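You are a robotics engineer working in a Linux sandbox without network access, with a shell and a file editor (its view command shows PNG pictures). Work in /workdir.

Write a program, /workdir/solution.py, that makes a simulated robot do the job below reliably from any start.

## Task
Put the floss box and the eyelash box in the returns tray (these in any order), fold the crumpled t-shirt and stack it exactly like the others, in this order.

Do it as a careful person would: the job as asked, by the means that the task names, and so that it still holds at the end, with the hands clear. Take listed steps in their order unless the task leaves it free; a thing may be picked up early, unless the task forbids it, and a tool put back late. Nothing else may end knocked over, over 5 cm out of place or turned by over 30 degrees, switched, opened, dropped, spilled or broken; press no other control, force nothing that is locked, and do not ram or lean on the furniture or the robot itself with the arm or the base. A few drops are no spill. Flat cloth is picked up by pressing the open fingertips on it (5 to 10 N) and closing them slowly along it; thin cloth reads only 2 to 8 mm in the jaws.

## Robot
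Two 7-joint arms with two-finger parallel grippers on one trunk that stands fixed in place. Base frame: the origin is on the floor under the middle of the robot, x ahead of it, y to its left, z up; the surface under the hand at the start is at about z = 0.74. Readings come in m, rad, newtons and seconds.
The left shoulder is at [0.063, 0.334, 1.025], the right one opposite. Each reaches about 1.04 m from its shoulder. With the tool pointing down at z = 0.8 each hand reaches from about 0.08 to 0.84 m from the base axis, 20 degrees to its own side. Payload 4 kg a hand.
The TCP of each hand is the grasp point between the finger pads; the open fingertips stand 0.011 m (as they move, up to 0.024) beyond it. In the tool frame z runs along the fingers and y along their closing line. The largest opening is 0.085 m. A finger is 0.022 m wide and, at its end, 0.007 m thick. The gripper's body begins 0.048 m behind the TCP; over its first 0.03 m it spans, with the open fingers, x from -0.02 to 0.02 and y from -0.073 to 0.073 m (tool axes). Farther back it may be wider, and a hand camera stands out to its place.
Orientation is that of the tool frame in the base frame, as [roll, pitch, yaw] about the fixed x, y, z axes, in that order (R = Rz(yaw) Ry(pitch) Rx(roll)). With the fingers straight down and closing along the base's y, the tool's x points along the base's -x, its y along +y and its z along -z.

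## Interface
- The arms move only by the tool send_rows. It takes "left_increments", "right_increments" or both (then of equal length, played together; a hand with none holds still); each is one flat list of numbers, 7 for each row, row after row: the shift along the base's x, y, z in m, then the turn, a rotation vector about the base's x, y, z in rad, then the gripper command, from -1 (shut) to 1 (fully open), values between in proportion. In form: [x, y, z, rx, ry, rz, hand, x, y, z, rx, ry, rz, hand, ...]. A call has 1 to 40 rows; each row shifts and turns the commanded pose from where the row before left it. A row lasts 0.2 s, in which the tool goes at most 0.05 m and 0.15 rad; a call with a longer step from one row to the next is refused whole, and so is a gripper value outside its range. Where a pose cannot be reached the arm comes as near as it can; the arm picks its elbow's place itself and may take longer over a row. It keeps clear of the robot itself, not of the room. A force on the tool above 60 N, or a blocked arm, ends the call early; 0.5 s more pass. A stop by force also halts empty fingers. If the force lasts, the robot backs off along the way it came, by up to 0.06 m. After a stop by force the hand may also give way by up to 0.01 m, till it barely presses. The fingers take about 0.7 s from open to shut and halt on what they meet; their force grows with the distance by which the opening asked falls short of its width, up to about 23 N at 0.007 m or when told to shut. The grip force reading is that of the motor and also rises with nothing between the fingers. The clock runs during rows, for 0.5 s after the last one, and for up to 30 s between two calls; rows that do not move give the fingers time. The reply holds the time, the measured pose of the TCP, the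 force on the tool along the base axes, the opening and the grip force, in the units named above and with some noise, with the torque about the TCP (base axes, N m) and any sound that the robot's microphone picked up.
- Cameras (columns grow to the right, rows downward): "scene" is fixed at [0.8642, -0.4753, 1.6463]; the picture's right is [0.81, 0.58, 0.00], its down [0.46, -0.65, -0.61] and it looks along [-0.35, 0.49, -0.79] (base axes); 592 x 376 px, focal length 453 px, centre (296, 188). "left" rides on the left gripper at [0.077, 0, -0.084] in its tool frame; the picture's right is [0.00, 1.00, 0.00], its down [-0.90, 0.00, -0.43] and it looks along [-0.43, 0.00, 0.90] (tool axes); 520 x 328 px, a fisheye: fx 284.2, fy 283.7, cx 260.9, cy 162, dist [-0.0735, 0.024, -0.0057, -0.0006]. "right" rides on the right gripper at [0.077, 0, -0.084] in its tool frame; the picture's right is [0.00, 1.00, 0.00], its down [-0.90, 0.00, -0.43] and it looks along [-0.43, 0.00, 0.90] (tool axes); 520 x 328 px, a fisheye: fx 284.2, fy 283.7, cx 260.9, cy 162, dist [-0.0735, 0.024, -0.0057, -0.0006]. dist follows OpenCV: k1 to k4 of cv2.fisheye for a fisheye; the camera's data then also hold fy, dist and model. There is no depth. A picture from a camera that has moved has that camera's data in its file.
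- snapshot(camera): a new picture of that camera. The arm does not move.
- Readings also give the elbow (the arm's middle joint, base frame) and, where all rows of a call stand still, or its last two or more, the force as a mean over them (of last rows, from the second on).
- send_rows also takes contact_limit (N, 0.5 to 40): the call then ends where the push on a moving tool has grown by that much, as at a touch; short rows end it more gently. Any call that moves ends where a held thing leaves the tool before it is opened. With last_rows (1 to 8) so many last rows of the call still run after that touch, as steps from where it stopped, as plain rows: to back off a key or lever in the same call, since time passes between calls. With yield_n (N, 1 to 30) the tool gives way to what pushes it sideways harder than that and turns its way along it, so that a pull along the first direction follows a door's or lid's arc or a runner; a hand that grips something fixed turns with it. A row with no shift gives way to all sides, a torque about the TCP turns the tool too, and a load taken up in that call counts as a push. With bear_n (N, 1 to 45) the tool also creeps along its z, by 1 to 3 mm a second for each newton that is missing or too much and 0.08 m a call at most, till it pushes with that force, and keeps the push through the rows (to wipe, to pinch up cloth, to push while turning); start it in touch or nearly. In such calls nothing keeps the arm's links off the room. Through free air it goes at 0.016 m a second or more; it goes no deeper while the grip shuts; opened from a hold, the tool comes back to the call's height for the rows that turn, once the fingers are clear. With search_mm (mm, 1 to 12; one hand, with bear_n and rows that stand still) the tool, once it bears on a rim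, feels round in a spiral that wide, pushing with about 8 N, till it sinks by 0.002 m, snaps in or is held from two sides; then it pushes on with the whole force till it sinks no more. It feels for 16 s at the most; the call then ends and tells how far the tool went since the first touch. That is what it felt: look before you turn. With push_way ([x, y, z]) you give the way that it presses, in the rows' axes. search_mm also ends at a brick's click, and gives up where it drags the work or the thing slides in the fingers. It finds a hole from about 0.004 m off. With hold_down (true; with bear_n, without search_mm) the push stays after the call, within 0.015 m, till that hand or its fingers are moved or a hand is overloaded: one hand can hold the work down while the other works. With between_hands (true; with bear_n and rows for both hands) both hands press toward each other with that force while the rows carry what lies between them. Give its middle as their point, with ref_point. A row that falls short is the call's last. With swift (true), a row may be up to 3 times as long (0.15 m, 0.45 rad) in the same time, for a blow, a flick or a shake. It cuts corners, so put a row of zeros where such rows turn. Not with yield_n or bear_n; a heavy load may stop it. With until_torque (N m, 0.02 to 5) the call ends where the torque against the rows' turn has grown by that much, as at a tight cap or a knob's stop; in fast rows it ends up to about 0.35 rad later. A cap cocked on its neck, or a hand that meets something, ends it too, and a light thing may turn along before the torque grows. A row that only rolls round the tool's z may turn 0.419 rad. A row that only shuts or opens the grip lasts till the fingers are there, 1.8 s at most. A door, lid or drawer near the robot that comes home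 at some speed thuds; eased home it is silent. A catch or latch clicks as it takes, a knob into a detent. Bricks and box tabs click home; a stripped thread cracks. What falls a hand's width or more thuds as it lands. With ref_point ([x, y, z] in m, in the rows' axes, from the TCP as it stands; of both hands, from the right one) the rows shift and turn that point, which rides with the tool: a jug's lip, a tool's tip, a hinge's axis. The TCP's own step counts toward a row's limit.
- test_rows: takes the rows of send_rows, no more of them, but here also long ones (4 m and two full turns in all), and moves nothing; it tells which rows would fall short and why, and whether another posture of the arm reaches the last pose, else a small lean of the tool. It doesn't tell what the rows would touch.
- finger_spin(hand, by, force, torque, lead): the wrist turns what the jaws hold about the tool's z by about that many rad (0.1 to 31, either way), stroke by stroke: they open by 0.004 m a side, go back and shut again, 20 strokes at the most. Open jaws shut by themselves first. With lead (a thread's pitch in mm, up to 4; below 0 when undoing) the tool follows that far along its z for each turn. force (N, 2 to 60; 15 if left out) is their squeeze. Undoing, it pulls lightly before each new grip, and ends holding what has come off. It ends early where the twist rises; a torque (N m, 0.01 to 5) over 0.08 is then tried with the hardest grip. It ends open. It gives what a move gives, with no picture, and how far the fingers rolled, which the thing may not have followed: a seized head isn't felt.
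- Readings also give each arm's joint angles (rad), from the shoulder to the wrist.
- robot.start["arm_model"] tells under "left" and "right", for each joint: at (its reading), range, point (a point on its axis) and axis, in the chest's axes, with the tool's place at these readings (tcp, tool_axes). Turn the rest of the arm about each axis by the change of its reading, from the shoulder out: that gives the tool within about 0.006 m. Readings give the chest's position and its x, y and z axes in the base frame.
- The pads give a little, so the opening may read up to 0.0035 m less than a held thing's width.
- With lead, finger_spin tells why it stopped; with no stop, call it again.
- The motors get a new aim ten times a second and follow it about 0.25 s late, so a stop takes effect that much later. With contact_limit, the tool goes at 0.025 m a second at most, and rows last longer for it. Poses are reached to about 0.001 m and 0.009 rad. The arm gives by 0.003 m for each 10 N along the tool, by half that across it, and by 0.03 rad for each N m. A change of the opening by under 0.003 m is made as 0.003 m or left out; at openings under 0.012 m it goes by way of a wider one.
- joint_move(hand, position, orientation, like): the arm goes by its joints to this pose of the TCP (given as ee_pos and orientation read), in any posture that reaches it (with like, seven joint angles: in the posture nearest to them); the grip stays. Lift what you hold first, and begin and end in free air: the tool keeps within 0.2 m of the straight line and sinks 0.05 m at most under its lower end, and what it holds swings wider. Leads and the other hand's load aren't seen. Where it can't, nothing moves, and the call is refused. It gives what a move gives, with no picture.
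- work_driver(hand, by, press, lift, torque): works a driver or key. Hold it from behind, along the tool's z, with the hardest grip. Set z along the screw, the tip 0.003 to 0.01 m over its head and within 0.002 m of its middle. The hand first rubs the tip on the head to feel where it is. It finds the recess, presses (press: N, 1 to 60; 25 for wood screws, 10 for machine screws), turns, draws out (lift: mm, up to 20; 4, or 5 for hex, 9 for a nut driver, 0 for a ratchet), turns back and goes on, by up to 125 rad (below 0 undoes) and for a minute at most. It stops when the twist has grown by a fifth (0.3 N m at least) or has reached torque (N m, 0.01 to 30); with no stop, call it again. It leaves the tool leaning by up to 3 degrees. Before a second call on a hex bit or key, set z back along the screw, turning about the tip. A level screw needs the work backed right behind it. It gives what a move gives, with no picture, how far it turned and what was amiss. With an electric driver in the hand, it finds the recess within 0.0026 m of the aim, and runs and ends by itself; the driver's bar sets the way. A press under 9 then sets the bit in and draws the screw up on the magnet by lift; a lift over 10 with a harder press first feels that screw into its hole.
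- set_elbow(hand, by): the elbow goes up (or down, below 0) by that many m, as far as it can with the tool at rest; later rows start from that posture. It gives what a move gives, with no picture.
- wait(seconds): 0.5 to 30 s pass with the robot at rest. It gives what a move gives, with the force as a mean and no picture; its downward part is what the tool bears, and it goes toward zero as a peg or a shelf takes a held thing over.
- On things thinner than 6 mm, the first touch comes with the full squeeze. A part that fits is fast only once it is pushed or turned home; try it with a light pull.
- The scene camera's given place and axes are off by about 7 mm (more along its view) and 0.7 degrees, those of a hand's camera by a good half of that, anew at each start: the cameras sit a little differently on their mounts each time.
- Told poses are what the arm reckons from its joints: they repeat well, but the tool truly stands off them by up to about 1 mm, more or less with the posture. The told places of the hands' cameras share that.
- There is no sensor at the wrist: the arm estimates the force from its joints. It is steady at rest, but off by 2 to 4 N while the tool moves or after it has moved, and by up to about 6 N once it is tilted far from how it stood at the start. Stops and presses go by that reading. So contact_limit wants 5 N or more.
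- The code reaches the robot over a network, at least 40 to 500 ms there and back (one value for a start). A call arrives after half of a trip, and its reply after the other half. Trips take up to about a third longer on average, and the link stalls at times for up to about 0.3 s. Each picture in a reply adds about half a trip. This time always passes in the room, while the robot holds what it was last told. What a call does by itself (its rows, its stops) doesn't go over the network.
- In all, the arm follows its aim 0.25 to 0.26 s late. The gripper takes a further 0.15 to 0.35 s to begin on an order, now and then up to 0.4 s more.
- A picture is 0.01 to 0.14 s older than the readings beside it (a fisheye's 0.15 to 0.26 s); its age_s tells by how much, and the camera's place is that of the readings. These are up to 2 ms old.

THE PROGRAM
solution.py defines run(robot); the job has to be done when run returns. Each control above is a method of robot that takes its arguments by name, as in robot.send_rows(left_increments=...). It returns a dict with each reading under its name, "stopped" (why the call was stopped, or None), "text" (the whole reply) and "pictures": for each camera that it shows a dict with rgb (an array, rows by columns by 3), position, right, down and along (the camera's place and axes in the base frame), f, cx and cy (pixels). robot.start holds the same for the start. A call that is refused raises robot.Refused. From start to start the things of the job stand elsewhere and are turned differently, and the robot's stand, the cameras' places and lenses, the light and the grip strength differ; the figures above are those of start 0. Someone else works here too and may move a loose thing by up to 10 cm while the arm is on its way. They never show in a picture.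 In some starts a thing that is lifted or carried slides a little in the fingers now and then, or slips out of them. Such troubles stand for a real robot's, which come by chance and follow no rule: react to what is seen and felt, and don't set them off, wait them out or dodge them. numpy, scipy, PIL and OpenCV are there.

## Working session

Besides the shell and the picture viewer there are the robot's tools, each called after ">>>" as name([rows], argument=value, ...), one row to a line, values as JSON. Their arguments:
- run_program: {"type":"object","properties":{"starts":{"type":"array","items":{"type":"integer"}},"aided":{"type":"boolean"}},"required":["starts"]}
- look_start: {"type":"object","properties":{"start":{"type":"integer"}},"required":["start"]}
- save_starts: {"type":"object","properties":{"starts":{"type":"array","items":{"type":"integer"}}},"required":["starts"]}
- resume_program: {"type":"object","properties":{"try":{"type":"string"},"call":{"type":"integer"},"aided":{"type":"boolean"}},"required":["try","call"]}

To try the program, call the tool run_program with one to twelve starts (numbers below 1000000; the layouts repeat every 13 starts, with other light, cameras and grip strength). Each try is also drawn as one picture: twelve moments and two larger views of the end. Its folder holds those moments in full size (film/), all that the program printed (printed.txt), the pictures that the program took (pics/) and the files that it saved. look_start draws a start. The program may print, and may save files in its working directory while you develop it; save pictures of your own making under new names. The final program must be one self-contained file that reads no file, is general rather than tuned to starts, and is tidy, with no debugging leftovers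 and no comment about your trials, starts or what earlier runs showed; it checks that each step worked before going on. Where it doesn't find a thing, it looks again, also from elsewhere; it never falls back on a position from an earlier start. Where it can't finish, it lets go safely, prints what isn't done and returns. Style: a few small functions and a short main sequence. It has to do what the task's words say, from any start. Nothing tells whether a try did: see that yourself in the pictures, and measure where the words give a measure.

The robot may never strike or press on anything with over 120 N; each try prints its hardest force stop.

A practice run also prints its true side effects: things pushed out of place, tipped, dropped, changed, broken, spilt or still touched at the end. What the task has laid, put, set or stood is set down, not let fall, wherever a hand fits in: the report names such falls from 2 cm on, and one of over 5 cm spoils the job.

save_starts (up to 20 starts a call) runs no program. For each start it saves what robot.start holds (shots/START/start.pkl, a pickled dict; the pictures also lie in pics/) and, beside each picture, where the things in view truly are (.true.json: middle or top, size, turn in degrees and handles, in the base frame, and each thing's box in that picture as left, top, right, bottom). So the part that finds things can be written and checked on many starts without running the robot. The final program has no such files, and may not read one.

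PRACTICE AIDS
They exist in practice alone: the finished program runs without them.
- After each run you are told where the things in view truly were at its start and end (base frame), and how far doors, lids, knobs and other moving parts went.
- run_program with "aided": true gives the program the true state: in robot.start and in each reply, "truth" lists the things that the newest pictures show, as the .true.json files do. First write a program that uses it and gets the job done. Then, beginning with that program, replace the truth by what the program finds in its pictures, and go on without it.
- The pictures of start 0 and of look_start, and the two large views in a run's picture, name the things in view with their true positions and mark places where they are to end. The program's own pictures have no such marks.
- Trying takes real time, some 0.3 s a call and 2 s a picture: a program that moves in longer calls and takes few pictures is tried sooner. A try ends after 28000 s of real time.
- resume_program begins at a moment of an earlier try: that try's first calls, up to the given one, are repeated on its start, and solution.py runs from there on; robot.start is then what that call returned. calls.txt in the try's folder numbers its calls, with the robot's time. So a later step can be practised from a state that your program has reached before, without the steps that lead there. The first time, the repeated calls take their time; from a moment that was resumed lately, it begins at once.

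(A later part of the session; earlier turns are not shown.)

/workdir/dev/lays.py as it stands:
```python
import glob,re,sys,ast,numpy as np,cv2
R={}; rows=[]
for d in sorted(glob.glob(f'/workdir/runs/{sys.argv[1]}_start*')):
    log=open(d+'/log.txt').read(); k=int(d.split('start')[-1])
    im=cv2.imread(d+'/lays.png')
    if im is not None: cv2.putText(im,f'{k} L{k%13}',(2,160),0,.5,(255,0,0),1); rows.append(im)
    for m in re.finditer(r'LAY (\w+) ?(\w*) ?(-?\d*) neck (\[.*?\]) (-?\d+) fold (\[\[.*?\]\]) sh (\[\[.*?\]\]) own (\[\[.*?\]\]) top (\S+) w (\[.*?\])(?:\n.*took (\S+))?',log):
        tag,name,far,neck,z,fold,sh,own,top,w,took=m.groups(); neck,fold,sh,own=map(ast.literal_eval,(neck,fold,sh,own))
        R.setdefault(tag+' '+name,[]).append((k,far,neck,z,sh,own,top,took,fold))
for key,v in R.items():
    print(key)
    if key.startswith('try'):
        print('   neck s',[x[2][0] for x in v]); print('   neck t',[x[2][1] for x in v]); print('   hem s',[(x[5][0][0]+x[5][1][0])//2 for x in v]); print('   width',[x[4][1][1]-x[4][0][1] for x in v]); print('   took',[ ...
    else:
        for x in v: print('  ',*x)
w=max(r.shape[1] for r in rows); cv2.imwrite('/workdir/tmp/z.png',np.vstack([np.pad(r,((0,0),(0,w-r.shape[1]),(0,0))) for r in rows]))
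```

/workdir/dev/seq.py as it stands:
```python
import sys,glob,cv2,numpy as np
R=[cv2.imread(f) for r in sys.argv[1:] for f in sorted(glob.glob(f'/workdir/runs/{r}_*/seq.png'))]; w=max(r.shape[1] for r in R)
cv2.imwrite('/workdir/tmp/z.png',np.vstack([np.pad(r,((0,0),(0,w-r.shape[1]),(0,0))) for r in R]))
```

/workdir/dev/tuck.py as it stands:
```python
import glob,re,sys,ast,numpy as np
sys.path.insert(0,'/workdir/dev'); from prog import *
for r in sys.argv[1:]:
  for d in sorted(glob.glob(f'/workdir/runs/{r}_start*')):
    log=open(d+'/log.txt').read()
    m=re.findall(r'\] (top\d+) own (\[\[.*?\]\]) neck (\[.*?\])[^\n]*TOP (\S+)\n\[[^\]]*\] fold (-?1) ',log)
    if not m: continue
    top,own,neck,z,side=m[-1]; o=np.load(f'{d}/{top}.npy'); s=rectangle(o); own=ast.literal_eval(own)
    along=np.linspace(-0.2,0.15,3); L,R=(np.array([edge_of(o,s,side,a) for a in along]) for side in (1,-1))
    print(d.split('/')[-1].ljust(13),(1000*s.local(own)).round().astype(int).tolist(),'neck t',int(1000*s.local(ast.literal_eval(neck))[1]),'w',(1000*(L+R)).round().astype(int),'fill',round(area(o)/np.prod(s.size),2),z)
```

```bash
cd /workdir; python3 dev/lays.py 046; cp tmp/z.png tmp/lays046.png; python3 dev/seq.py 046; for d in runs/046_*; do echo == $d; grep -E "felt|\] pile|result|TRUE|Trying|strip" $d/log.txt | cut -c1-220; done
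```

```text
hang 
   455  [108, 0] 46 [[132, -80], [145, 59]] [[66, 39], [82, -17], [81, 52], [93, -58]] 1.032 None [[42, -77], [32, 70]]
   456  [103, 14] 40 [[119, -93], [141, 80]] [[69, 27], [73, -44], [62, 10], [83, -18]] 1.031 None [[34, -74], [36, 78]]
   457  [105, 2] 33 [[132, -72], [121, 80]] [[64, 36], [69, -53], [56, 18], [83, -34]] 1.033 None [[49, -91], [40, 86]]
   458  [107, 6] 40 [[132, -67], [131, 79]] [[68, 33], [61, -24], [62, 10], [95, -37]] 1.032 None [[37, -73], [32, 77]]
   459  [-2, -4] 40 [[30, -71], [46, 63]] [[-28, 68], [-33, -10], [-41, 25], [-17, 25]] 1.032 None [[-62, -74], [-56, 79]]
   460  [95, 3] 42 [[127, -85], [132, 83]] [[70, 20], [64, -25], [55, 4], [88, -38]] 1.033 None [[45, -91], [39, 79]]
   463  [90, 32] 45 [[113, -76], [135, 82]] [[56, 46], [64, -20], [61, 39], [79, -8]] 1.04 None [[38, -75], [29, 83]]
   464  [65, -16] 31 [[90, -86], [69, 80]] [[2, 13], [26, -55], [32, -20], [40, -27]] 1.033 None [[6, -87], [-15, 71]]
   465  [92, -21] 41 [[126, -86], [130, 63]] [[63, 57], [66, -43], [62, 13], [84, 28]] 1.03 None [[39, -80], [51, 100]]
   467  [10, 6] 42 [[33, -81], [22, 91]] [[-27, 38], [-28, -12], [-23, 42], [-9, -37]] 1.032 None [[-53, -73], [-62, 77]]
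   472  [8, 14] 35 [[36, -53], [56, 70]] [[1, 88], [-31, -34], [-19, 23], [1, 48]] 1.035 None [[-53, -76], [-46, 93]]
   485  [-39, -12] 40 [[-10, -81], [-14, 94]] [[-56, 78], [-73, -30], [-48, 31], [-41, 42]] 1.033 None [[-100, -76], [-84, 85]]
first real
   455 55 [95, 0] 3 [[84, -96], [96, 79]] [[65, 40], [43, -18], [16, 50], [13, -61]] 0.851 3.2 [[-109, -76], [-111, 76]]
   456 53 [98, 10] 4 [[80, -106], [80, 106]] [[63, 26], [42, -50], [37, 6], [33, -19]] 0.845 3.8 [[-111, -82], [-115, 76]]
   457 55 [106, 4] 2 [[94, -81], [99, 87]] [[57, 42], [40, -55], [28, 18], [38, -33]] 0.842 3.1 [[-110, -84], [-111, 80]]
   458 55 [94, 11] 2 [[105, -66], [81, 96]] [[56, 35], [36, -19], [30, -5], [43, -33]] 0.846 3.9 [[-112, -75], [-117, 75]]
   460 55 [90, -2] 2 [[78, -101], [83, 103]] [[69, 21], [62, -27], [25, 5], [34, -34]] 0.841 4.0 [[-106, -88], [-109, 81]]
   463 55 [87, 22] 3 [[88, -90], [77, 108]] [[52, 43], [47, -24], [26, 37], [43, -3]] 0.844 3.7 [[-113, -79], [-117, 76]]
   464 39 [106, -13] 3 [[82, -101], [86, 95]] [[49, 17], [57, -50], [66, -22], [48, -25]] 0.854 2.7 [[-100, -91], [-103, 71]]
   465 55 [94, -22] 5 [[80, -107], [97, 67]] [[63, 49], [64, -48], [14, 11], [2, 34]] 0.85 4.5 [[-111, -79], [-113, 78]]
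first early
   459 27 [57, -2] 3 [[79, -87], [84, 82]] [[32, 75], [27, -5], [26, 22], [18, 22]] 0.859 3.0 [[-111, -81], [-115, 72]]
try r70
   neck s [87, 87, 102, 88]
   neck t [-4, 6, 21, -10]
   hem s [54, 46, 64, 58]
   width [192, 207, 191, 224]
   took ['3.3', '2.9', '2.4', '2.7']
try r718
   neck s [91, 86]
   neck t [2, -7]
   hem s [49, 59]
   width [195, 230]
   took ['2.8', '3.6']
try tan
   neck s [84, 92, 74]
   neck t [3, 9, 6]
   hem s [54, 52, 42]
   width [200, 211, 224]
   took ['3.2', '3.3', '3.5']
try r71
   neck s [93, 82, 99]
   neck t [0, 7, 20]
   hem s [65, 43, 64]
   width [212, 190, 190]
   took ['2.5', '2.9', '2.7']
try tan718
   neck s [94, 104, 95]
   neck t [0, 17, -6]
   hem s [68, 67, 56]
   width [214, 187, 218]
   took ['2.7', '2.7', '2.9']
try n3
   neck s [71, 77, 74, 51]
   neck t [5, 7, 16, 1]
   hem s [41, 53, 39, 27]
   width [217, 209, 195, 221]
   took ['2.9', '3.1', '2.8', '3.2']
try stat
   neck s [80, 91, 95, 70]
   neck t [10, 4, 24, -16]
   hem s [42, 42, 46, 39]
   width [213, 199, 188, 218]
   took ['3.7', '2.8', '2.9', '3.2']
first r718
   467 35 [95, 9] 3 [[93, -90], [84, 95]] [[41, 40], [49, -9], [34, 42], [44, -37]] 0.84 2.8 [[-110, -81], [-120, 75]]
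   472 31 [94, 6] 2 [[98, -70], [63, 124]] [[58, 99], [47, -40], [42, 13], [16, 28]] 0.848 2.9 [[-110, -78], [-107, 83]]
try early
   neck s [93, 79, 55]
   neck t [11, 23, -6]
   hem s [62, 37, 33]
   width [213, 201, 224]
   took ['2.7', '2.9', '4.2']
first r71
   485 9 [95, -9] 3 [[88, -96], [81, 103]] [[50, 80], [44, -24], [27, 29], [30, 41]] 0.849 3.4 [[-113, -75], [-103, 80]]
== runs/046_start455
[17 30s] pile [ 0.825 -0.271] -20.0 [0.222 0.182] 0.803 [0.099 0.107]
[130 224s] strip [0.711 0.064] -0.5 [0.448 0.172] [0.17  0.168 0.164 0.162 0.158 0.158] 0.91
[132 230s] felt True 0.8003 [-1.0, 0.4, 1.0]
[135 233s] pile [ 0.825 -0.271] -20.6 [0.224 0.183] 0.8003 [0.1   0.108]
[149 266s] result 455 [-0.119 -0.096] [0.108 0.085]
[149 266s] TRUE 455 [[-112, 77], [-107, -83], [90, -91], [95, 78]] neck [94, 0] top 0.852
[163 296s] result push [-0.121 -0.085] [0.107 0.084]
[163 296s] TRUE push [[-113, 77], [-108, -82], [90, -69], [95, 73]] neck [92, 0] top 0.853
[169 309s] result pat [-0.122 -0.088] [0.105 0.084]
[169 309s] TRUE pat [[-117, 78], [-112, -84], [89, -81], [94, 75]] neck [92, -1] top 0.845
== runs/046_start456
[15 28s] pile [ 0.819 -0.352] -15.9 [0.223 0.184] 0.803 [0.1   0.107]
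[114 212s] strip [ 0.715 -0.004] -1.8 [0.449 0.183] [0.172 0.178 0.178 0.178 0.176 0.17 ] 0.9
[116 217s] felt True 0.7996 [0.4, -1.1, 1.2]
[119 220s] pile [ 0.82  -0.352] -15.9 [0.225 0.185] 0.7996 [0.101 0.109]
[133 252s] result 456 [-0.121 -0.111] [0.109 0.101]
[133 252s] TRUE 456 [[-116, 74], [-112, -85], [81, 105], [87, -99]] neck [98, 10] top 0.845
[147 284s] result push [-0.125 -0.094] [0.109 0.101]
[147 284s] TRUE push [[-122, 74], [-111, -85], [85, 94], [88, -86]] neck [96, 21] top 0.847
[153 297s] result pat [-0.126 -0.097] [0.11  0.103]
[153 297s] TRUE pat [[-124, 73], [-112, -86], [79, 101], [90, -88]] neck [95, 20] top 0.839
== runs/046_start457
[15 27s] pile [ 0.845 -0.243] 11.3 [0.225 0.183] 0.8 [0.101 0.108]
[128 220s] strip [0.724 0.086] -0.4 [0.446 0.19 ] [0.174 0.176 0.174 0.174 0.17  0.162] 0.86
[130 225s] felt True 0.8012 [-1.7, 0.1, 0.3]
[133 228s] pile [ 0.845 -0.243] 11.7 [0.225 0.183] 0.8012 [0.101 0.109]
[147 257s] result 457 [-0.119 -0.104] [0.115 0.098]
[147 257s] TRUE 457 [[-110, -86], [-105, 86], [94, -81], [99, 87]] neck [106, 4] top 0.848
[161 285s] result push [-0.12  -0.087] [0.115 0.087]
[161 285s] TRUE push [[-109, 76], [-103, -87], [99, 69], [114, -43]] neck [107, 2] top 0.855
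[167 298s] result pat [-0.122 -0.092] [0.112 0.091]
[167 298s] TRUE pat [[-114, 79], [-109, -84], [92, -74], [99, 76]] neck [105, 2] top 0.849
== runs/046_start458
[16 30s] pile [ 0.871 -0.25 ] -15.3 [0.227 0.185] 0.8 [0.102 0.109]
[116 221s] strip [0.717 0.064] -1.4 [0.446 0.162] [0.158 0.158 0.158 0.156 0.15  0.144] 0.91
[118 227s] felt True 0.8013 [-1.3, -0.3, 0.6]
[121 231s] pile [ 0.871 -0.248] -15.9 [0.225 0.185] 0.8013 [0.102 0.109]
[135 263s] result 458 [-0.121 -0.086] [0.111 0.102]
[135 263s] TRUE 458 [[-118, 77], [-114, -76], [81, 96], [105, -67]] neck [94, 11] top 0.846
[149 291s] result push [-0.122 -0.087] [0.111 0.093]
[149 291s] TRUE push [[-118, 77], [-114, -76], [75, 94], [103, -70]] neck [95, 7] top 0.848
[155 304s] result pat [-0.123 -0.086] [0.11  0.095]
[155 304s] TRUE pat [[-120, 76], [-116, -76], [76, 94], [102, -74]] neck [95, 5] top 0.84
== runs/046_start459
[15 28s] pile [ 0.851 -0.403] 11.3 [0.225 0.184] 0.8 [0.101 0.108]
[115 206s] strip [ 0.717 -0.019] -0.7 [0.444 0.166] [0.162 0.16  0.156 0.15  0.144 0.14 ] 0.88
[117 212s] felt True 0.801 [0.2, -2.4, 0.2]
[120 215s] pile [ 0.851 -0.404] 12.1 [0.225 0.183] 0.801 [0.1   0.108]
[169 307s] result 459 [-0.126 -0.101] [0.099 0.118]
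[169 307s] TRUE 459 [[-117, -82], [-113, 79], [70, 114], [78, -99]] neck [80, 10] top 0.848
== runs/046_start460
[15 30s] pile [ 0.807 -0.345] 2.4 [0.221 0.183] 0.803 [0.1   0.106]
[100 193s] strip [0.72  0.028] -1.0 [0.447 0.182] [0.178 0.178 0.178 0.172 0.164 0.16 ] 0.89
[102 199s] felt True 0.8017 [-1.9, -1.0, 0.6]
[105 202s] pile [ 0.807 -0.347] 3.2 [0.222 0.184] 0.8017 [0.101 0.107]
[119 238s] result 460 [-0.119 -0.101] [0.104 0.101]
[119 238s] TRUE 460 [[-114, 81], [-109, -90], [78, -101], [83, 103]] neck [90, -2] top 0.842
[133 264s] result push [-0.121 -0.093] [0.103 0.091]
[133 264s] TRUE push [[-115, 81], [-111, -90], [73, -96], [81, 92]] neck [89, -7] top 0.842
[139 277s] result pat [-0.12  -0.099] [0.105 0.093]
[139 277s] TRUE pat [[-114, -90], [-111, 88], [71, -102], [81, 92]] neck [93, -9] top 0.837
== runs/046_start463
[15 32s] pile [ 0.86  -0.279] -20.6 [0.223 0.183] 0.8 [0.101 0.108]
[114 232s] strip [0.713 0.072] -2.1 [0.44  0.168] [0.162 0.164 0.162 0.162 0.158 0.156] 0.92
[116 238s] felt True 0.8006 [1.2, -0.6, 0.0]
[119 242s] pile [ 0.86  -0.278] -20.9 [0.223 0.183] 0.8006 [0.101 0.108]
[133 276s] result 463 [-0.126 -0.091] [0.106 0.108]
[133 276s] TRUE 463 [[-123, 78], [-122, -80], [79, 107], [88, -90]] neck [87, 23] top 0.844
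[147 307s] result push [-0.127 -0.086] [0.104 0.093]
[147 307s] TRUE push [[-124, 77], [-122, -82], [65, 101], [92, -67]] neck [81, 10] top 0.845
[153 322s] result pat [-0.127 -0.087] [0.105 0.101]
[153 322s] TRUE pat [[-127, -81], [-127, 77], [66, 110], [93, -71]] neck [81, 11] top 0.84
== runs/046_start464
[15 27s] pile [ 0.85  -0.269] 36.0 [0.226 0.183] 0.803 [0.101 0.109]
[114 206s] strip [0.735 0.144] 2.4 [0.444 0.172] [0.165 0.159 0.161 0.163 0.163 0.152] 0.88
[116 212s] felt True 0.8005 [-1.6, -0.1, 1.2]
[119 215s] pile [ 0.849 -0.268] 36.0 [0.227 0.184] 0.8005 [0.101 0.109]
[133 247s] result 464 [-0.119 -0.109] [0.114 0.095]
[133 247s] TRUE 464 [[-109, 76], [-101, -91], [82, -101], [86, 96]] neck [106, -13] top 0.855
[147 275s] result push [-0.119 -0.101] [0.114 0.09 ]
[147 275s] TRUE push [[-109, 76], [-105, -84], [75, -104], [86, 92]] neck [105, -13] top 0.854
[153 287s] result pat [-0.12  -0.104] [0.112 0.091]
[153 287s] TRUE pat [[-110, 77], [-102, -93], [74, -107], [85, 92]] neck [101, -14] top 0.851
== runs/046_start465
[15 34s] pile [ 0.758 -0.456] 6.1 [0.222 0.184] 0.803 [0.1   0.108]
[127 264s] strip [ 0.712 -0.08 ] -0.9 [0.447 0.191] [0.185 0.179 0.173 0.168 0.16  0.151] 0.85
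[129 271s] felt True 0.7984 [-1.7, -0.4, 2.0]
[132 275s] pile [ 0.758 -0.455] 4.8 [0.224 0.186] 0.7984 [0.102 0.108]
[146 314s] result 465 [-0.125 -0.11 ] [0.11  0.095]
[146 314s] TRUE 465 [[-115, 77], [-112, -79], [80, -106], [97, 67]] neck [94, -23] top 0.851
[160 344s] result push [-0.126 -0.088] [0.103 0.088]
[160 344s] TRUE push [[-109, -79], [-96, 87], [97, 48], [102, -58]] neck [88, -23] top 0.86
[166 358s] result pat [-0.122 -0.088] [0.105 0.09 ]
[166 358s] TRUE pat [[-114, 71], [-111, -80], [88, 56], [101, -58]] neck [88, -23] top 0.848
== runs/046_start467
[19 30s] pile [ 0.827 -0.339] -30.6 [0.223 0.183] 0.8 [0.1   0.107]
[118 211s] strip [0.714 0.048] -2.4 [0.444 0.168] [0.164 0.164 0.158 0.156 0.154 0.144] 0.9
[120 216s] felt True 0.801 [-0.5, -1.2, -0.6]
[123 219s] pile [ 0.826 -0.34 ] -30.3 [0.223 0.182] 0.801 [0.099 0.107]
[162 291s] result 467 [-0.125 -0.107] [0.101 0.107]
[162 291s] TRUE 467 [[-118, -82], [-118, 80], [71, 103], [80, -104]] neck [87, 6] top 0.846
== runs/046_start472
[21 30s] pile [ 0.851 -0.4  ] 13.0 [0.225 0.182] 0.803 [0.101 0.108]
[127 213s] strip [ 0.71  -0.014] 1.0 [0.442 0.182] [0.162 0.154 0.154 0.152 0.146 0.142] 0.8
[129 218s] felt True 0.8015 [-0.8, 1.2, 1.2]
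[132 221s] pile [ 0.85 -0.4 ] 12.1 [0.225 0.183] 0.8015 [0.101 0.108]
[181 313s] result 472 [-0.119 -0.093] [0.118 0.112]
[181 313s] TRUE 472 [[-113, 81], [-109, -81], [74, 116], [108, -67]] neck [102, 21] top 0.843
== runs/046_start485
[19 37s] pile [ 0.854 -0.404] 11.5 [0.223 0.184] 0.803 [0.101 0.108]
[122 252s] strip [ 0.711 -0.02 ] 2.6 [0.444 0.171] [0.165 0.162 0.159 0.158 0.155 0.155] 0.89
[124 259s] felt True 0.8007 [0.2, 1.6, 1.4]
[127 263s] pile [ 0.854 -0.404] 11.3 [0.226 0.184] 0.8007 [0.101 0.109]
[176 372s] result 485 [-0.119 -0.103] [0.102 0.117]
[176 372s] TRUE 485 [[-115, -77], [-115, 70], [71, 125], [90, -99]] neck [74, 6] top 0.847
```

View /workdir/tmp/z.png

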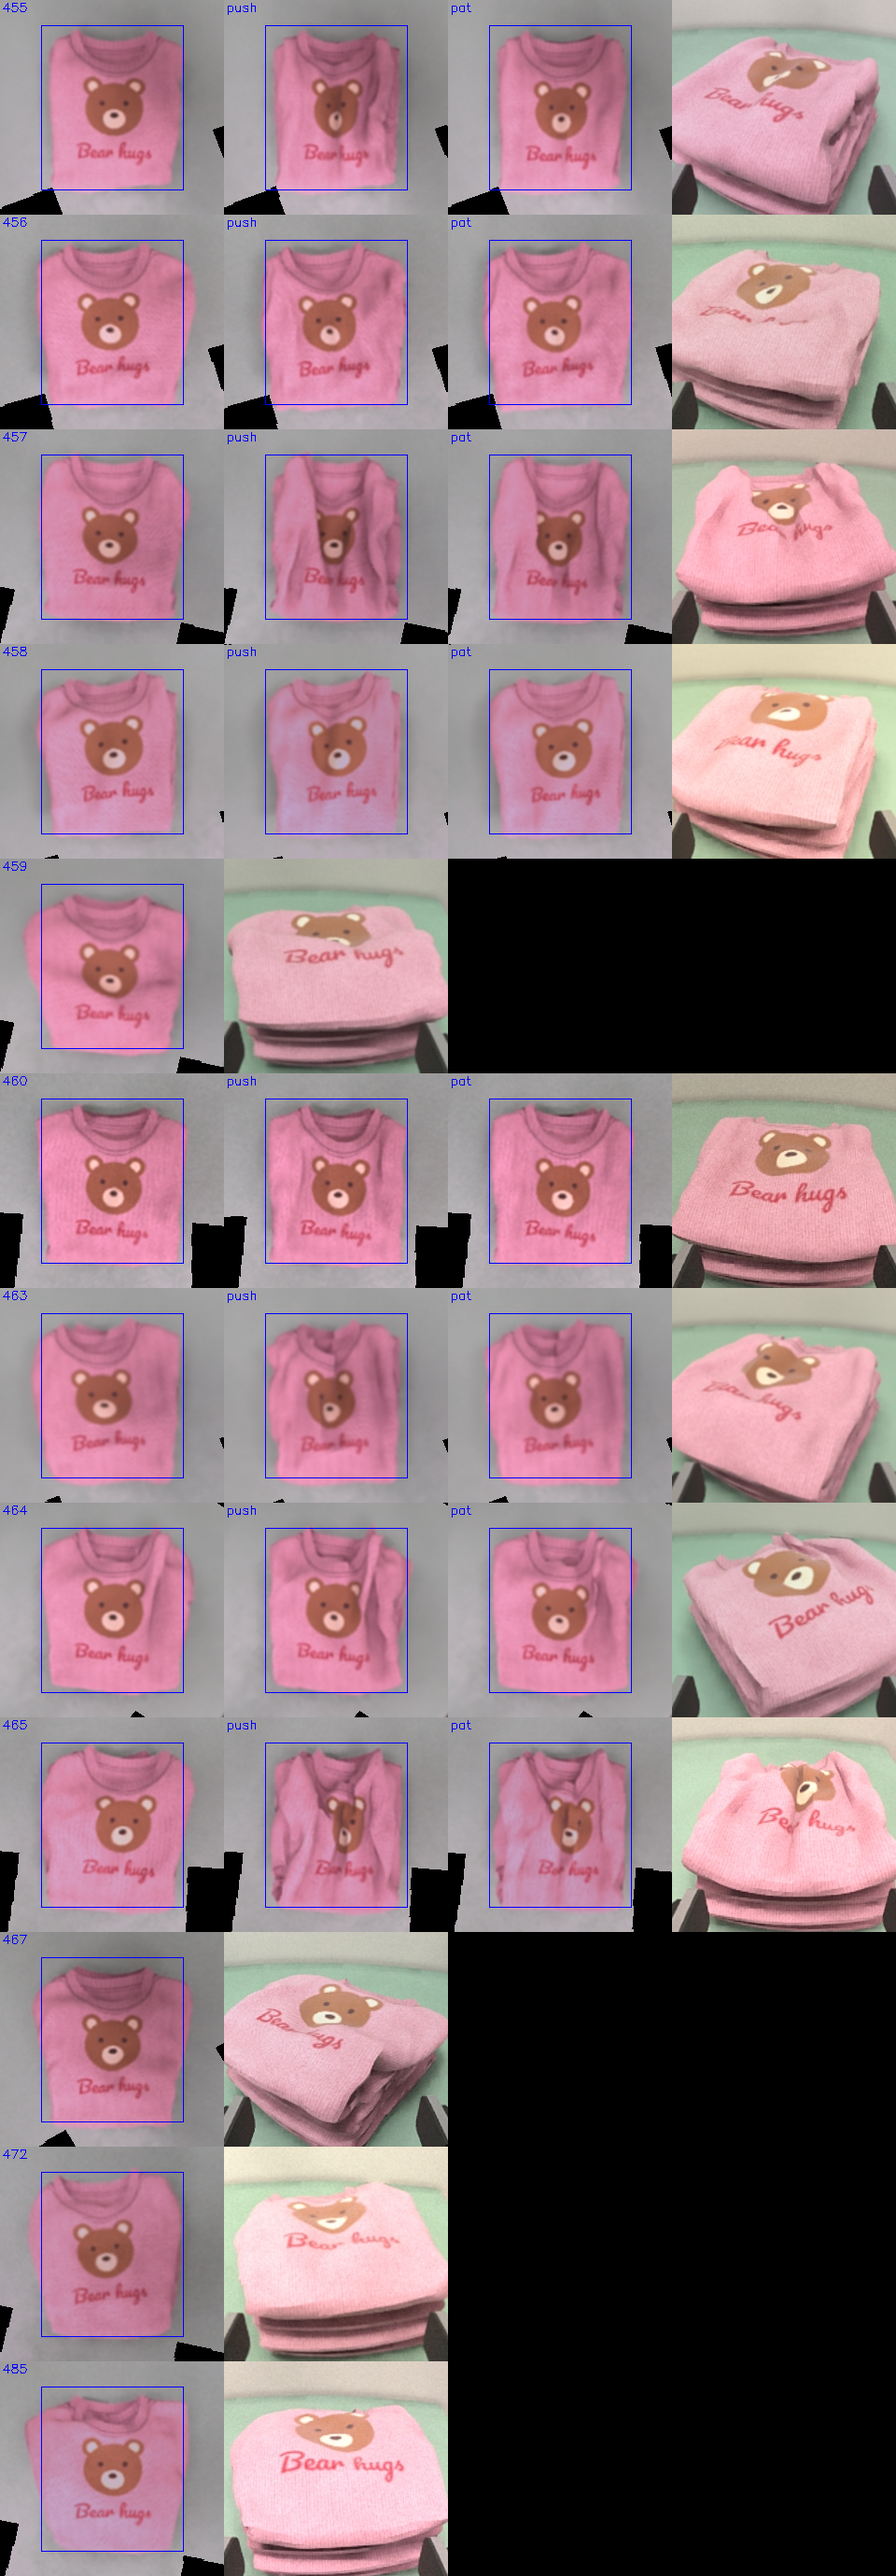

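```bash
cd /workdir; for k in 457 465; do echo == $k; cat runs/046_start$k/printed.txt | head; grep -n -E "hold|missed|hem|fold|box|tips" runs/046_start$k/log.txt | cut -c1-200; done; python3 dev/exp2.py; python3 dev/tuck.py 046; cat dev/exp.py | head -60; cat dev/harness.py; cat dev/build.py; cat dev/sheet.py
```

```text
== 457
Trying again: a move was stopped: stopped in row 6 (left hand): the held thing left the tool; the commanded pose is now the measured one
3:[11 21s] fit floss box 0.57 [0.572 0.35 ] -66.0
4:[11 21s] fit eyelash box 0.66 [ 0.572 -0.318] -76.0
8:[19 33s] fit eyelash box 0.86 [ 0.57  -0.318] -77.0
9:[21 37s] fit eyelash box 0.85 [ 0.572 -0.316] -77.0
11:[24 42s] box 0.0496 8.3
12:[25 44s] box 0.0496 8.3
15:[33 55s] fit eyelash box 0.83 [ 0.56  -0.202] -55.0
16:[35 59s] fit eyelash box 0.75 [ 0.564 -0.2  ] -55.0
18:[38 64s] box 0.0496 7.7
19:[39 69s] box 0.0496 8.7
22:[47 79s] fit eyelash box 0.82 [0.728 0.34 ] -56.0
24:[51 83s] fit floss box 0.85 [0.574 0.35 ] -65.0
25:[53 86s] fit floss box 0.86 [0.574 0.348] -66.0
27:[56 92s] box 0.0449 7.7
33:[65 101s] fit floss box 0.82 [0.606 0.354] -58.0
34:[67 104s] fit floss box 0.84 [0.604 0.354] -58.0
36:[70 110s] box 0.0449 8.2
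37:[71 113s] box 0.0449 8.1
40:[79 125s] fit floss box 0.84 [0.796 0.38 ] 33.0
43:[82 127s] hem [ 0.602 -0.001] 8.2 0.241 [[-0.041, 0.179], [-0.001, -0.148]] 0.287 0.06
46:[82 127s] tips [[0.536, 0.17], [0.622, -0.148]] 7.133077216443695 {'left': (array([0.548, 0.167]), array([180.,   0., -13.])), 'right': (array([ 0.625, -0.136]), array([180.,   0.,  62.]))}
48:[85 137s] hold {'left': (0.0027, [-0.8, 1.5, 10.2], 20.7), 'right': (0.0054, [-1.7, 0.9, 12.3], 3.9)}
50:[87 145s] hold {'left': (0.0027, [-1.1, -0.8, -0.5], 21.0), 'right': (0.0051, [-0.2, 0.1, -0.4], 3.5)}
53:[93 153s] hem [0.574 0.044] 1.1 0.326 [[0.001, 0.16], [0.003, -0.164]] 0.307 0.1014
59:[96 159s] hold {'left': (0.0037, [0.0, -3.1, 7.1], 21.8), 'right': (0.002, [-2.0, 2.2, 6.2], 22.4)}
61:[98 165s] hold {'left': (0.0037, [-0.9, -1.8, 2.1], 21.7), 'right': (0.0017, [-1.9, -0.9, -1.8], 21.3)}
64:[104 173s] hem [0.507 0.086] 1.6 0.318 [[-0.002, 0.154], [-0.001, -0.154]] 0.435 0.1398
72:[108 182s] hold {'left': (0.0031, [-0.4, -1.4, 6.0], 22.1), 'right': (0.0031, [-0.1, -2.4, 7.5], 21.9)}
73:[109 185s] hold {'left': (0.0031, [-1.0, -1.4, 0.0], 22.0), 'right': (0.0031, [-0.1, -1.0, 0.0], 21.5)}
76:[116 196s] fold -1 [0.509 0.117] -1.4 0.245
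80:[120 208s] hold {'left': (0.0031, [0.4, -0.8, 5.1], 21.9), 'right': (0.0048, [-1.4, -0.4, 5.7], 3.8)}
81:[121 211s] hold {'left': (0.0031, [-0.9, -0.2, 0.1], 22.6), 'right': (0.0044, [-0.7, -1.4, 0.1], 2.5)}
84:[128 220s] fold 1 [0.508 0.085] 1.3 0.175
91:[136 236s] hold {'left': (0.0065, [1.0, 0.0, 11.2], 16.6), 'right': (0.0075, [0.3, -0.3, 10.1], 16.4)}
92:[137 241s] hold {'left': (0.0054, [2.0, -2.7, 0.7], 15.1), 'right': (0.0065, [-0.5, -0.1, -2.7], 13.9)}
94:[140 245s] LAY hang neck [105, 2] 33 fold [[49, -91], [40, 86]] sh [[132, -72], [121, 80]] own [[64, 36], [69, -53], [56, 18], [83, -34]] top 1.033 w [0.0054, 0.0065]
95:[143 248s] LAY first real 55 neck [106, 4] 2 fold [[-110, -84], [-111, 80]] sh [[94, -81], [99, 87]] own [[57, 42], [40, -55], [28, 18], [38, -33]] top 0.842 w [0.0054, 0.0065]
== 465
Trying again: a move was stopped: stopped in row 1 (right hand): the held thing left the tool; the commanded pose is now the measured one
3:[11 25s] fit floss box 0.58 [0.574 0.23 ] 77.0
4:[11 25s] fit eyelash box 0.56 [ 0.574 -0.36 ] 76.0
8:[19 41s] fit eyelash box 0.84 [ 0.572 -0.364] 74.0
9:[21 47s] fit eyelash box 0.88 [ 0.572 -0.364] 75.0
11:[24 54s] box 0.0493 11.6
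12:[25 56s] box 0.0493 11.2
15:[33 70s] fit eyelash box 0.82 [ 0.558 -0.108] -55.0
17:[36 75s] fit eyelash box 0.85 [ 0.562 -0.108] -55.0
19:[39 81s] box 0.0496 11.5
20:[40 86s] box 0.0496 10.9
23:[48 98s] fit eyelash box 0.83 [0.706 0.272] 73.0
25:[52 103s] fit floss box 0.83 [0.582 0.238] 74.0
26:[54 108s] fit floss box 0.88 [0.578 0.234] 75.0
28:[57 115s] box 0.0445 11.0
29:[58 118s] box 0.0445 11.3
32:[66 130s] fit floss box 0.82 [0.784 0.25 ] -18.0
35:[69 133s] hem [ 0.679 -0.094] 12.2 0.248 [[-0.037, 0.163], [-0.004, -0.167]] 0.288 0.0599
38:[69 133s] tips [[0.608, 0.058], [0.71, -0.258]] 9.88929172507602 {'left': (array([0.62 , 0.055]), array([180.,   0., -13.])), 'right': (array([ 0.712, -0.246]), array([180.,   0.,  65.]))}
40:[72 146s] hold {'left': (0.0031, [0.9, -2.3, 7.9], 12.0), 'right': (0.0037, [-1.1, -1.0, 9.3], 45.1)}
42:[74 154s] hold {'left': (0.0037, [0.8, -3.7, -1.3], 11.8), 'right': (0.0037, [-0.7, 1.0, -0.1], 44.3)}
45:[80 165s] hem [ 0.588 -0.013] -0.4 0.326 [[0.001, 0.163], [-0.001, -0.161]] 0.303 0.0963
51:[83 173s] missed ['right']
56:[92 184s] hem [0.586 0.003] -2.9 0.315 [[-0.002, 0.155], [-0.002, -0.147]] 0.304 0.0995
62:[95 192s] hold {'left': (0.0031, [-1.9, -4.7, 3.8], 44.2), 'right': (0.0024, [-0.2, -0.2, 5.6], 45.1)}
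64:[97 198s] hold {'left': (0.0031, [-2.2, -3.7, -4.7], 44.2), 'right': (0.0024, [0.2, 2.3, 0.5], 44.7)}
67:[103 210s] hem [ 0.494 -0.08 ] -1.1 0.318 [[-0.001, 0.154], [0.001, -0.156]] 0.433 0.1382
75:[107 223s] hold {'right': (0.0027, [-1.6, -2.0, 6.0], 45.1), 'left': (0.0041, [-0.7, -1.4, 6.2], 9.9)}
76:[108 226s] hold {'left': (0.0041, [0.5, -1.4, -2.1], 9.4), 'right': (0.0027, [-0.4, -0.2, 1.6], 45.6)}
79:[115 237s] fold 1 [ 0.494 -0.104] 0.7 0.246
83:[119 249s] hold {'right': (0.0024, [0.7, -0.6, 3.6], 45.2), 'left': (0.0027, [0.7, -1.6, 0.9], 44.4)}
84:[120 252s] hold {'left': (0.0027, [-1.9, -1.4, -0.7], 45.1), 'right': (0.0024, [0.4, -2.2, -0.2], 44.7)}
87:[127 264s] fold -1 [ 0.492 -0.072] -4.3 0.184
94:[135 287s] hold {'left': (0.0061, [2.3, -1.8, 3.2], 29.3), 'right': (0.0061, [0.7, -1.1, 11.3], 19.4)}
95:[136 294s] hold {'left': (0.0054, [0.7, -2.3, -6.2], 27.0), 'right': (0.0048, [1.9, 0.0, 0.9], 44.8)}
97:[139 299s] LAY hang neck [92, -21] 41 fold [[39, -80], [51, 100]] sh [[126, -86], [130, 63]] own [[63, 57], [66, -43], [62, 13], [84, 28]] top 1.03 w [0.0054, 0.0048]
98:[142 303s] LAY first real 55 neck [94, -22] 5 fold [[-111, -79], [-113, 78]] sh [[80, -107], [97, 67]] own [[63, 49], [64, -48], [14, 11], [2, 34]] top 0.85 w [0.0054, 0.0048]
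0 [np.float64(0.082), np.float64(0.09), np.float64(0.098), np.float64(0.084), np.float64(0.092), np.float64(0.1)]
1 [np.float64(0.04), np.float64(0.048), np.float64(0.056), np.float64(0.044), np.float64(0.052), np.float64(0.06)]
2 [np.float64(0.12), np.float64(0.12), np.float64(0.12), np.float64(0.12), np.float64(0.12), np.float64(0.12)]
3 [np.float64(0.056), np.float64(0.064), np.float64(0.072), np.float64(0.06), np.float64(0.068), np.float64(0.076)]
4 [np.float64(-0.01), np.float64(0.004), np.float64(0.016), np.float64(0.006), np.float64(0.018), np.float64(0.032)]
5 [np.float64(0.082), np.float64(0.092), np.float64(0.102), np.float64(0.092), np.float64(0.102), np.float64(0.112)]
6 [np.float64(0.11), np.float64(0.118), np.float64(0.12), np.float64(0.116), np.float64(0.12), np.float64(0.12)]
7 [np.float64(0.094), np.float64(0.104), np.float64(0.114), np.float64(0.104), np.float64(0.114), np.float64(0.12)]
8 [np.float64(0.04), np.float64(0.048), np.float64(0.056), np.float64(0.042), np.float64(0.05), np.float64(0.058)]
9 [np.float64(0.044), np.float64(0.058), np.float64(0.07), np.float64(0.044), np.float64(0.058), np.float64(0.07)]
10 [np.float64(0.036), np.float64(0.048), np.float64(0.06), np.float64(0.052), np.float64(0.062), np.float64(0.074)]
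11 [np.float64(0.054), np.float64(0.064), np.float64(0.074), np.float64(0.062), np.float64(0.072), np.float64(0.082)]
12 [np.float64(0.018), np.float64(0.026), np.float64(0.034), np.float64(0.02), np.float64(0.028), np.float64(0.036)]
046_start455  [[-219, 24], [-208, -18], [123, 77], [108, -61]] neck t 0 w [166 164 158] fill 0.91 0.765
046_start456  [[-220, 26], [-182, -43], [119, 61], [102, -45]] neck t 8 w [162 178 170] fill 0.9 0.766
046_start457  [[-218, 32], [-206, -65], [115, 66], [109, -41]] neck t 8 w [188 174 162] fill 0.86 0.766
046_start458  [[-218, 16], [-202, -34], [113, 56], [115, -43]] neck t -10 w [154 158 144] fill 0.91 0.769
046_start459  [[-218, 23], [-216, -17], [119, -4], [79, 31]] neck t -2 w [164 156 140] fill 0.88 0.775
046_start460  [[-223, 22], [-214, -30], [108, 72], [114, -54]] neck t 3 w [172 178 160] fill 0.89 0.767
046_start463  [[-213, 19], [-207, -19], [124, 75], [121, -47]] neck t 0 w [160 162 156] fill 0.92 0.765
046_start464  [[-210, 18], [-211, -29], [103, 62], [110, -20]] neck t 0 w [168 161 152] fill 0.88 0.782
046_start465  [[-219, 39], [-217, -40], [103, 18], [86, 48]] neck t 10 w [187 173 151] fill 0.85 0.776
046_start467  [[-214, 25], [-212, -13], [115, 76], [112, -39]] neck t -12 w [164 158 144] fill 0.9 0.766
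046_start472  [[-213, 71], [-201, -35], [117, 21], [85, 53]] neck t 9 w [180 154 142] fill 0.8 0.776
046_start485  [[-205, 59], [-206, -44], [104, 21], [107, 19]] neck t -1 w [168 159 155] fill 0.89 0.77
"""experiments on stacking, resumed from an unaided run"""
import sys,glob,json,os; sys.path.insert(0,'/workdir/dev')
import prog,harness
from prog import *
from sheet import groups
PILE={0:(0.824,-0.273,-21),1:(0.821,-0.352,-17),2:(0.849,-0.242,10),3:(0.872,-0.253,-17),4:(0.856,-0.404,11),5:(0.808,-0.348,3),6:(0.801,-0.289,-8),7:(0.821,-0.31,2),8:(0.865,-0.284,-22),9:(0.845,-0.267,34),10:(0.76,-0.456,5),11:(0.807,-0.368,-5),12:(0.829,-0.346,-32)}
def restore(robot,run):
    k=harness.start_no(); G=groups(f'/workdir/runs/{run}_start{k}')
    arms=Arms(robot); arms.state.update(robot.wait(seconds=0.5))
    for h in SIDE: w=arms.width(h); arms.opening[h]=0 if w<0.012 else min(w,0.085)
    eyes=object.__new__(Eyes); eyes.arms=arms; eyes.burnt=dict.fromkeys(SIDE,0)
    eyes.mount={h:mount_error([p for p in G[:8] if p['f_'].endswith(h+'.png')]) for h in SIDE}
    t=object.__new__(Table); t.eyes=eyes; t.edge=0.496; p=PILE[k%13]; t.pile=Frame(p[:2],p[2],(0.224,0.185,0.064))
    from sheet import pairs
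    pp=pairs(G)[-1]; t.middle=(pp[0]['position'][1]+pp[1]['position'][1])/2
    return arms,t
SH=[]
def peek(table):
    SH.append(cv2.resize(table.eyes.arms.robot.snapshot(camera='left')['pictures']['left']['rgb'][35:215,166:354,::-1],(240,230),interpolation=cv2.INTER_CUBIC)); cv2.imwrite('seq.png',np.hstack(SH))
def watcher(pile):
    spot=np.array([*pile.at(0.05,0),0.9]); yaw=bearing(spot[:2]-shoulder('left')[:2])-8; turn=tool(yaw,100)
    return within_reach('left',Pose(spot-turn.apply(CAMERA+0.46*SIGHT),turn,OPEN))
def final(table,tag):
    pile=table.pile; view=table.eyes.from_above(pile.origin); z=TABLE+pile.size[2]+0.02
    c=view.flat(z); o=outlines(cloth(c)>0.55); o=min(o,key=lambda o:distance(o.mean(0),pile.origin)); l=pile.local(o)
    prog.note('result',tag,l.min(0).round(3),l.max(0).round(3))
    g=np.stack(np.mgrid[0.15:-0.15:230j,0.15:-0.15:240j],-1)@pile.axes+pile.origin; m=((g-ORIGIN)/RES)[...,::-1].astype(np.float32)
    im=np.clip(np.nan_to_num(cv2.remap(np.ascontiguousarray(c[...,2::-1]),m,None,cv2.INTER_CUBIC))*160,0,255).astype(np.uint8)
    cv2.rectangle(im,(120-76,115-88),(120+76,115+88),(255,0,0),1); cv2.putText(im,tag,(2,12),0,.45,(255,0,0),1)
    SH.append(im); cv2.imwrite('seq.png',np.hstack(SH))
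def stack2(arms,table,packet,V,z0=TABLE-0.0005,watch=True):
    pile=table.pile; hand='right'; side,top,s=-1,TABLE+pile.size[2],V.get('back',0.016)-packet.size[0]/2
    def holding(frame,s,z,roll): return {hand:tips_at(frame.at(s,0,z),rolled(tool(frame.yaw-side*90),frame,roll))}
    o=V.get('o',0.05)
    arms.go({hand:holding(packet,s,z0+0.14,25)[hand]._replace(opening=o),'left':resting('left',packet.origin[1])})
    pinch(arms,table,{hand:(packet.at(s,0),tool(packet.yaw-side*90))},o,z0)
    arms.go(*(holding(packet,(s if i==0 else 0)+a,z0+b,r) for i,(a,b,r) in enumerate(V['lift'])),speed=V.get('vlift',0.15))
    check_hold(arms,[hand])
    arms.go(*([holding(packet,0.07,top+0.26,V['carry'])] if z0<0.75 else []),holding(pile,V['way'][0][0],top+0.26,V['way'][0][2]),speed=0.15)
    if watch: arms.go({'left':watcher(pile)}); peek(table)
    else: arms.robot.wait(seconds=2)
    way=[holding(pile,a,top+b,r) for a,b,r in V['way']]
    if watch:
        for w in way: arms.go(w,speed=V.get('v',0.12)); peek(table)
    else: arms.go(*way,speed=V.get('v',0.12))
    check_hold(arms,[hand])
    loose={hand:shifted(arms.pose(hand),0.008*UP)._replace(opening=0.03)}
    arms.go(loose,loose,speed=0.02)
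    arms.shift([hand],[*-0.04*pile.axes[0],0.07])
BASE=dict(lift=[(0.03,0.10,30),(0.05,0.24,50)],carry=60,way=[(0.15,0.19,70),(0.04,0.1,55),(-0.088,0.012,35)])
def go(robot,run,V,pat=False):
    def entry(robot):
        arms,t=restore(robot,run); prog.note('V',V)
        packet=packet_of(t.shirt(TABLE+0.02),0); t.pile=find_pile(t.eyes,t.pile.origin)
        stack2(arms,t,packet,V,watch=V.get('watch',True))
        final(t,str(harness.start_no()))
        if pat: smooth(arms,t.pile); final(t,'pat')
    harness.go(robot,prog,entry)

# ---- two hands
"""dev wrapper: logs notes, replies and truth to log.txt, saves top views"""
import os,re,time,json,traceback,numpy as np,cv2
def start_no(): return int(re.search(r'start(\d+)',os.getcwd()).group(1))
class Spy:
    def __init__(s,robot,prog):
        s.r=robot; s.prog=prog; s.start=robot.start; s.Refused=robot.Refused; s.clock=0; s.n=0; s.f=open('log.txt','w'); s.truth={}; s.sides=[]; s.k=0; s.t0=time.time()
        prog.note=s.note; s.snaps=getattr(prog,'SNAPS',False)
    def w(s,*a): print(f'[{s.n} {s.clock:.0f}s]',*a,file=s.f,flush=True)
    def note(s,*a):
        if not isinstance(a[0],str): a=('-',*a)
        if a[0]=='outline':
            p=s.prog; z=a[3] if len(a)>3 else 0.748
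            im=np.ascontiguousarray(np.clip(np.dstack([p.merged(a[1],lambda c:c[...,k],z) for k in (2,1,0)])*160,0,255).astype(np.uint8))
            cv2.imwrite(f'top{s.k:02d}.png',im[::-1,::-1]); np.save(f'top{s.k:02d}.npy',a[2])
            t=s.truth.get('pink t-shirt')
            s.w(f'top{s.k:02d}',*([ 'own',np.round(t['own_corners'],3).tolist(),'neck',t['neck'],'open',t['lies_open'],'TOP',t['top_z']] if t else [])); s.k+=1
        elif a[0]=='done': s.table=a[1]
        elif a[0]=='side':
            s.sides=s.sides+[i[20:270,135:385,::-1] for i in a[1:]]; cv2.imwrite('side.png',np.hstack(s.sides))
        elif a[0]=='snap':
            if s.snaps: s.snapshot(camera='scene'); s.w('snap',*a[1:])
        else: s.w(*[re.sub(r'np\.float\d+\(([^)]*)\)',r'\1',str(x)) for x in a])
    def __getattr__(s,name):
        def call(**kw):
            s.n+=1
            try: r=getattr(s.r,name)(**kw)
            except s.r.Refused as e: s.w('REFUSED',name,e); raise
            s.clock=r.get('clock',s.clock)
            for t in r.get('truth',[]): s.truth[t['name']]=t
            odd=[l for l in r['text'].split('\n') if not re.match(r'((left|right)_(ee_pos|orientation|ft_force|ft_torque|grip_width|finger_force|joint angles|elbow)|clock|chest|left joints|right joints|stops so far)',l)]
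            if name not in('snapshot','test_rows') and (r['stopped'] or odd): s.w('!',name,r['stopped'],odd)
            return r
        return call
def go(robot,prog,entry=None):
    spy=Spy(robot,prog); spy.w('P',getattr(prog,'P',None))
    try: (entry or prog.run)(spy)
    except Exception: spy.w(traceback.format_exc()); print('CRASH',traceback.format_exc()[-300:])
    try:
        if 'table' in spy.__dict__: inspect(prog,spy.table)
    except Exception: spy.w(traceback.format_exc())
    spy.w('end real',round(time.time()-spy.t0),spy.truth.get('pink t-shirt'))
def inspect(p,table):
    pile=table.pile; arms=table.eyes.arms; top=p.TABLE+pile.size[2]
    view=table.eyes.view('right' if 'right' in table.eyes.good else 'left')
    outline=p.outlines(p.cloth(view.flat(top+0.02))>0.55)[0]
    p.note("outline",[view],outline,top+0.02)
    p.note("stacked",pile.local(outline).min(0).round(3),pile.local(outline).max(0).round(3))
    pose={"right":p.Pose(np.array([*(pile.origin-0.17*p.heading(5)),top+0.06]),p.tool(5,75),p.OPEN)}
    arms.go(pose,pose)
    p.note("side",view.picture["rgb"],table.eyes.picture("right")["rgb"])
    arms.shift(["right"],0.1*p.UP)
def restore(robot,prog,run,**over):
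    """Arms and Table as they were in an earlier try"""
    import glob,pickle
    from lib import loadpic
    arms=prog.Arms(robot); arms.state.update(robot.wait(seconds=0.5))
    for h in prog.SIDE: w=arms.width(h); arms.opening[h]=0 if w<0.012 else min(w,0.085)
    eyes=object.__new__(prog.Eyes); eyes.arms=arms; eyes.good=list(prog.SIDE)
    pics={h:[loadpic(f) for f in sorted(glob.glob(f'/workdir/runs/{run}/pics/*_{h}.png'))[:4]] for h in prog.SIDE}
    eyes.mount={h:prog.mount_error(pics[h]) for h in pics}; eyes.first=[prog.View(p,eyes.mount[h]) for h in pics for p in pics[h]]
    t=object.__new__(prog.Table); t.eyes=eyes; log=open(f'/workdir/runs/{run}/log.txt').read()
    num=lambda l:[float(x) for x in re.findall(r'-?\d+\.?\d*(?:e-?\d+)?',l)]
    t.edge,t.hem,t.middle=num(re.search(r'\] table (.*)',log).group(1))[:3]
    p=num(re.search(r'\] pile (.*)',log).group(1)); t.pile=prog.Frame(p[:2],p[2],(p[3],p[4],p[5]-0.737))
    p=num(re.findall(r'fit returns tray (.*)',log)[-1]); t.places={prog.TRAY:prog.Frame(p[1:3],p[3],prog.TRAY.size)}
    return arms,t
import re,subprocess
s=open('/workdir/dev/prog.py').read()
s=s.replace('def note(*words):\n    pass\n\n\n','')
s='\n'.join(l for l in s.split('\n') if not re.match(r'\s*(if [^:]*: )?note\(',l))
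assert 'note(' not in s
open('/workdir/solution.py','w').write(s); compile(s,'solution.py','exec'); print(len(s.split('\n')),'lines; longest',max(map(len,s.split('\n'))))
"""sheet.py RUN [starts]: top views from the saved pictures of an unaided run"""
import sys,glob,re,numpy as np,cv2
sys.path.insert(0,'/workdir/dev'); import prog
from prog import *
from lib import loadpic
def groups(d):
    fs=sorted(f for f in glob.glob(d+'/pics/*.png') if 'scene' not in f); P=[loadpic(f) for f in fs]; G=[]
    for f,p in zip(fs,P):
        p['f_']=f
        if G and f[-8]==G[-1]['f_'][-8] and distance(p['position'],G[-1]['position'])<.002 and int(f.split('/')[-1][:3])==int(G[-1]['n'])+1:
            n=int(f.split('/')[-1][:3])
            if whiteness(p)<whiteness(G[-1]): G[-1]=p
            G[-1]['n']=n
        else: p['n']=int(f.split('/')[-1][:3]); G.append(p)
    return G
def pairs(G):
    out=[]
    for a,b in zip(G,G[1:]):
        if abs(a['position'][0]-.69)<.005 and abs(b['position'][0]-.69)<.005 and min(abs(a['position'][1]-b['position'][1]-x) for x in(.28,.2))<.01 and a['n']>20: out.append((a,b))
    return out
def top(pp,z,c,half=150,size=165,x=(40,340)):
    vs=[View(p) for p in pp]; im=np.clip(np.dstack([merged(vs,lambda c:c[...,k],z) for k in (2,1,0)])*160,0,255).astype(np.uint8)[::-1,::-1]
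    r=int(359-(c[0]-.4)/.002); q=int(699-(c[1]+.7)/.002); im=np.pad(im,((200,200),(200,200),(0,0)))
    return cv2.resize(im[200+r-half:200+r+half,200+q-half:200+q+half],(size,size),interpolation=cv2.INTER_AREA if size<2*half else cv2.INTER_CUBIC)
if __name__=='__main__':
    D=sorted(glob.glob(f'/workdir/runs/{sys.argv[1]}_*'))
    if len(sys.argv)>2 and sys.argv[2]!='all': D=[d for d in D if d.split('start')[-1] in sys.argv[2].split(',')]
    S=int(sys.argv[3]) if len(sys.argv)>3 else 165; R=[]
    for d in D:
        G=groups(d); pr=pairs(G)
        if not pr: continue
        row=[top(pp,.748,(.73,(pp[0]['position'][1]+pp[1]['position'][1])/2),140,S) for pp in pr[-5:]]
        while len(row)<5: row.append(row[0]*0)
        l=G[-1]; row.append(top([l],.822,l['position'][:2]+.4*l['along'][:2]/-l['along'][2]+[.03,0],85,S))
        cv2.putText(row[0],d.split('start')[-1]+f' n{len(pr)}',(2,12),0,.45,(255,0,0),1); R.append(np.hstack(row))
    if len(R)>6 and S<170:
        if len(R)%2: R.append(R[0]*0)
        R=[np.hstack([R[i],R[i+len(R)//2]]) for i in range(len(R)//2)]
    cv2.imwrite('/workdir/tmp/z.png',np.vstack(R))
```

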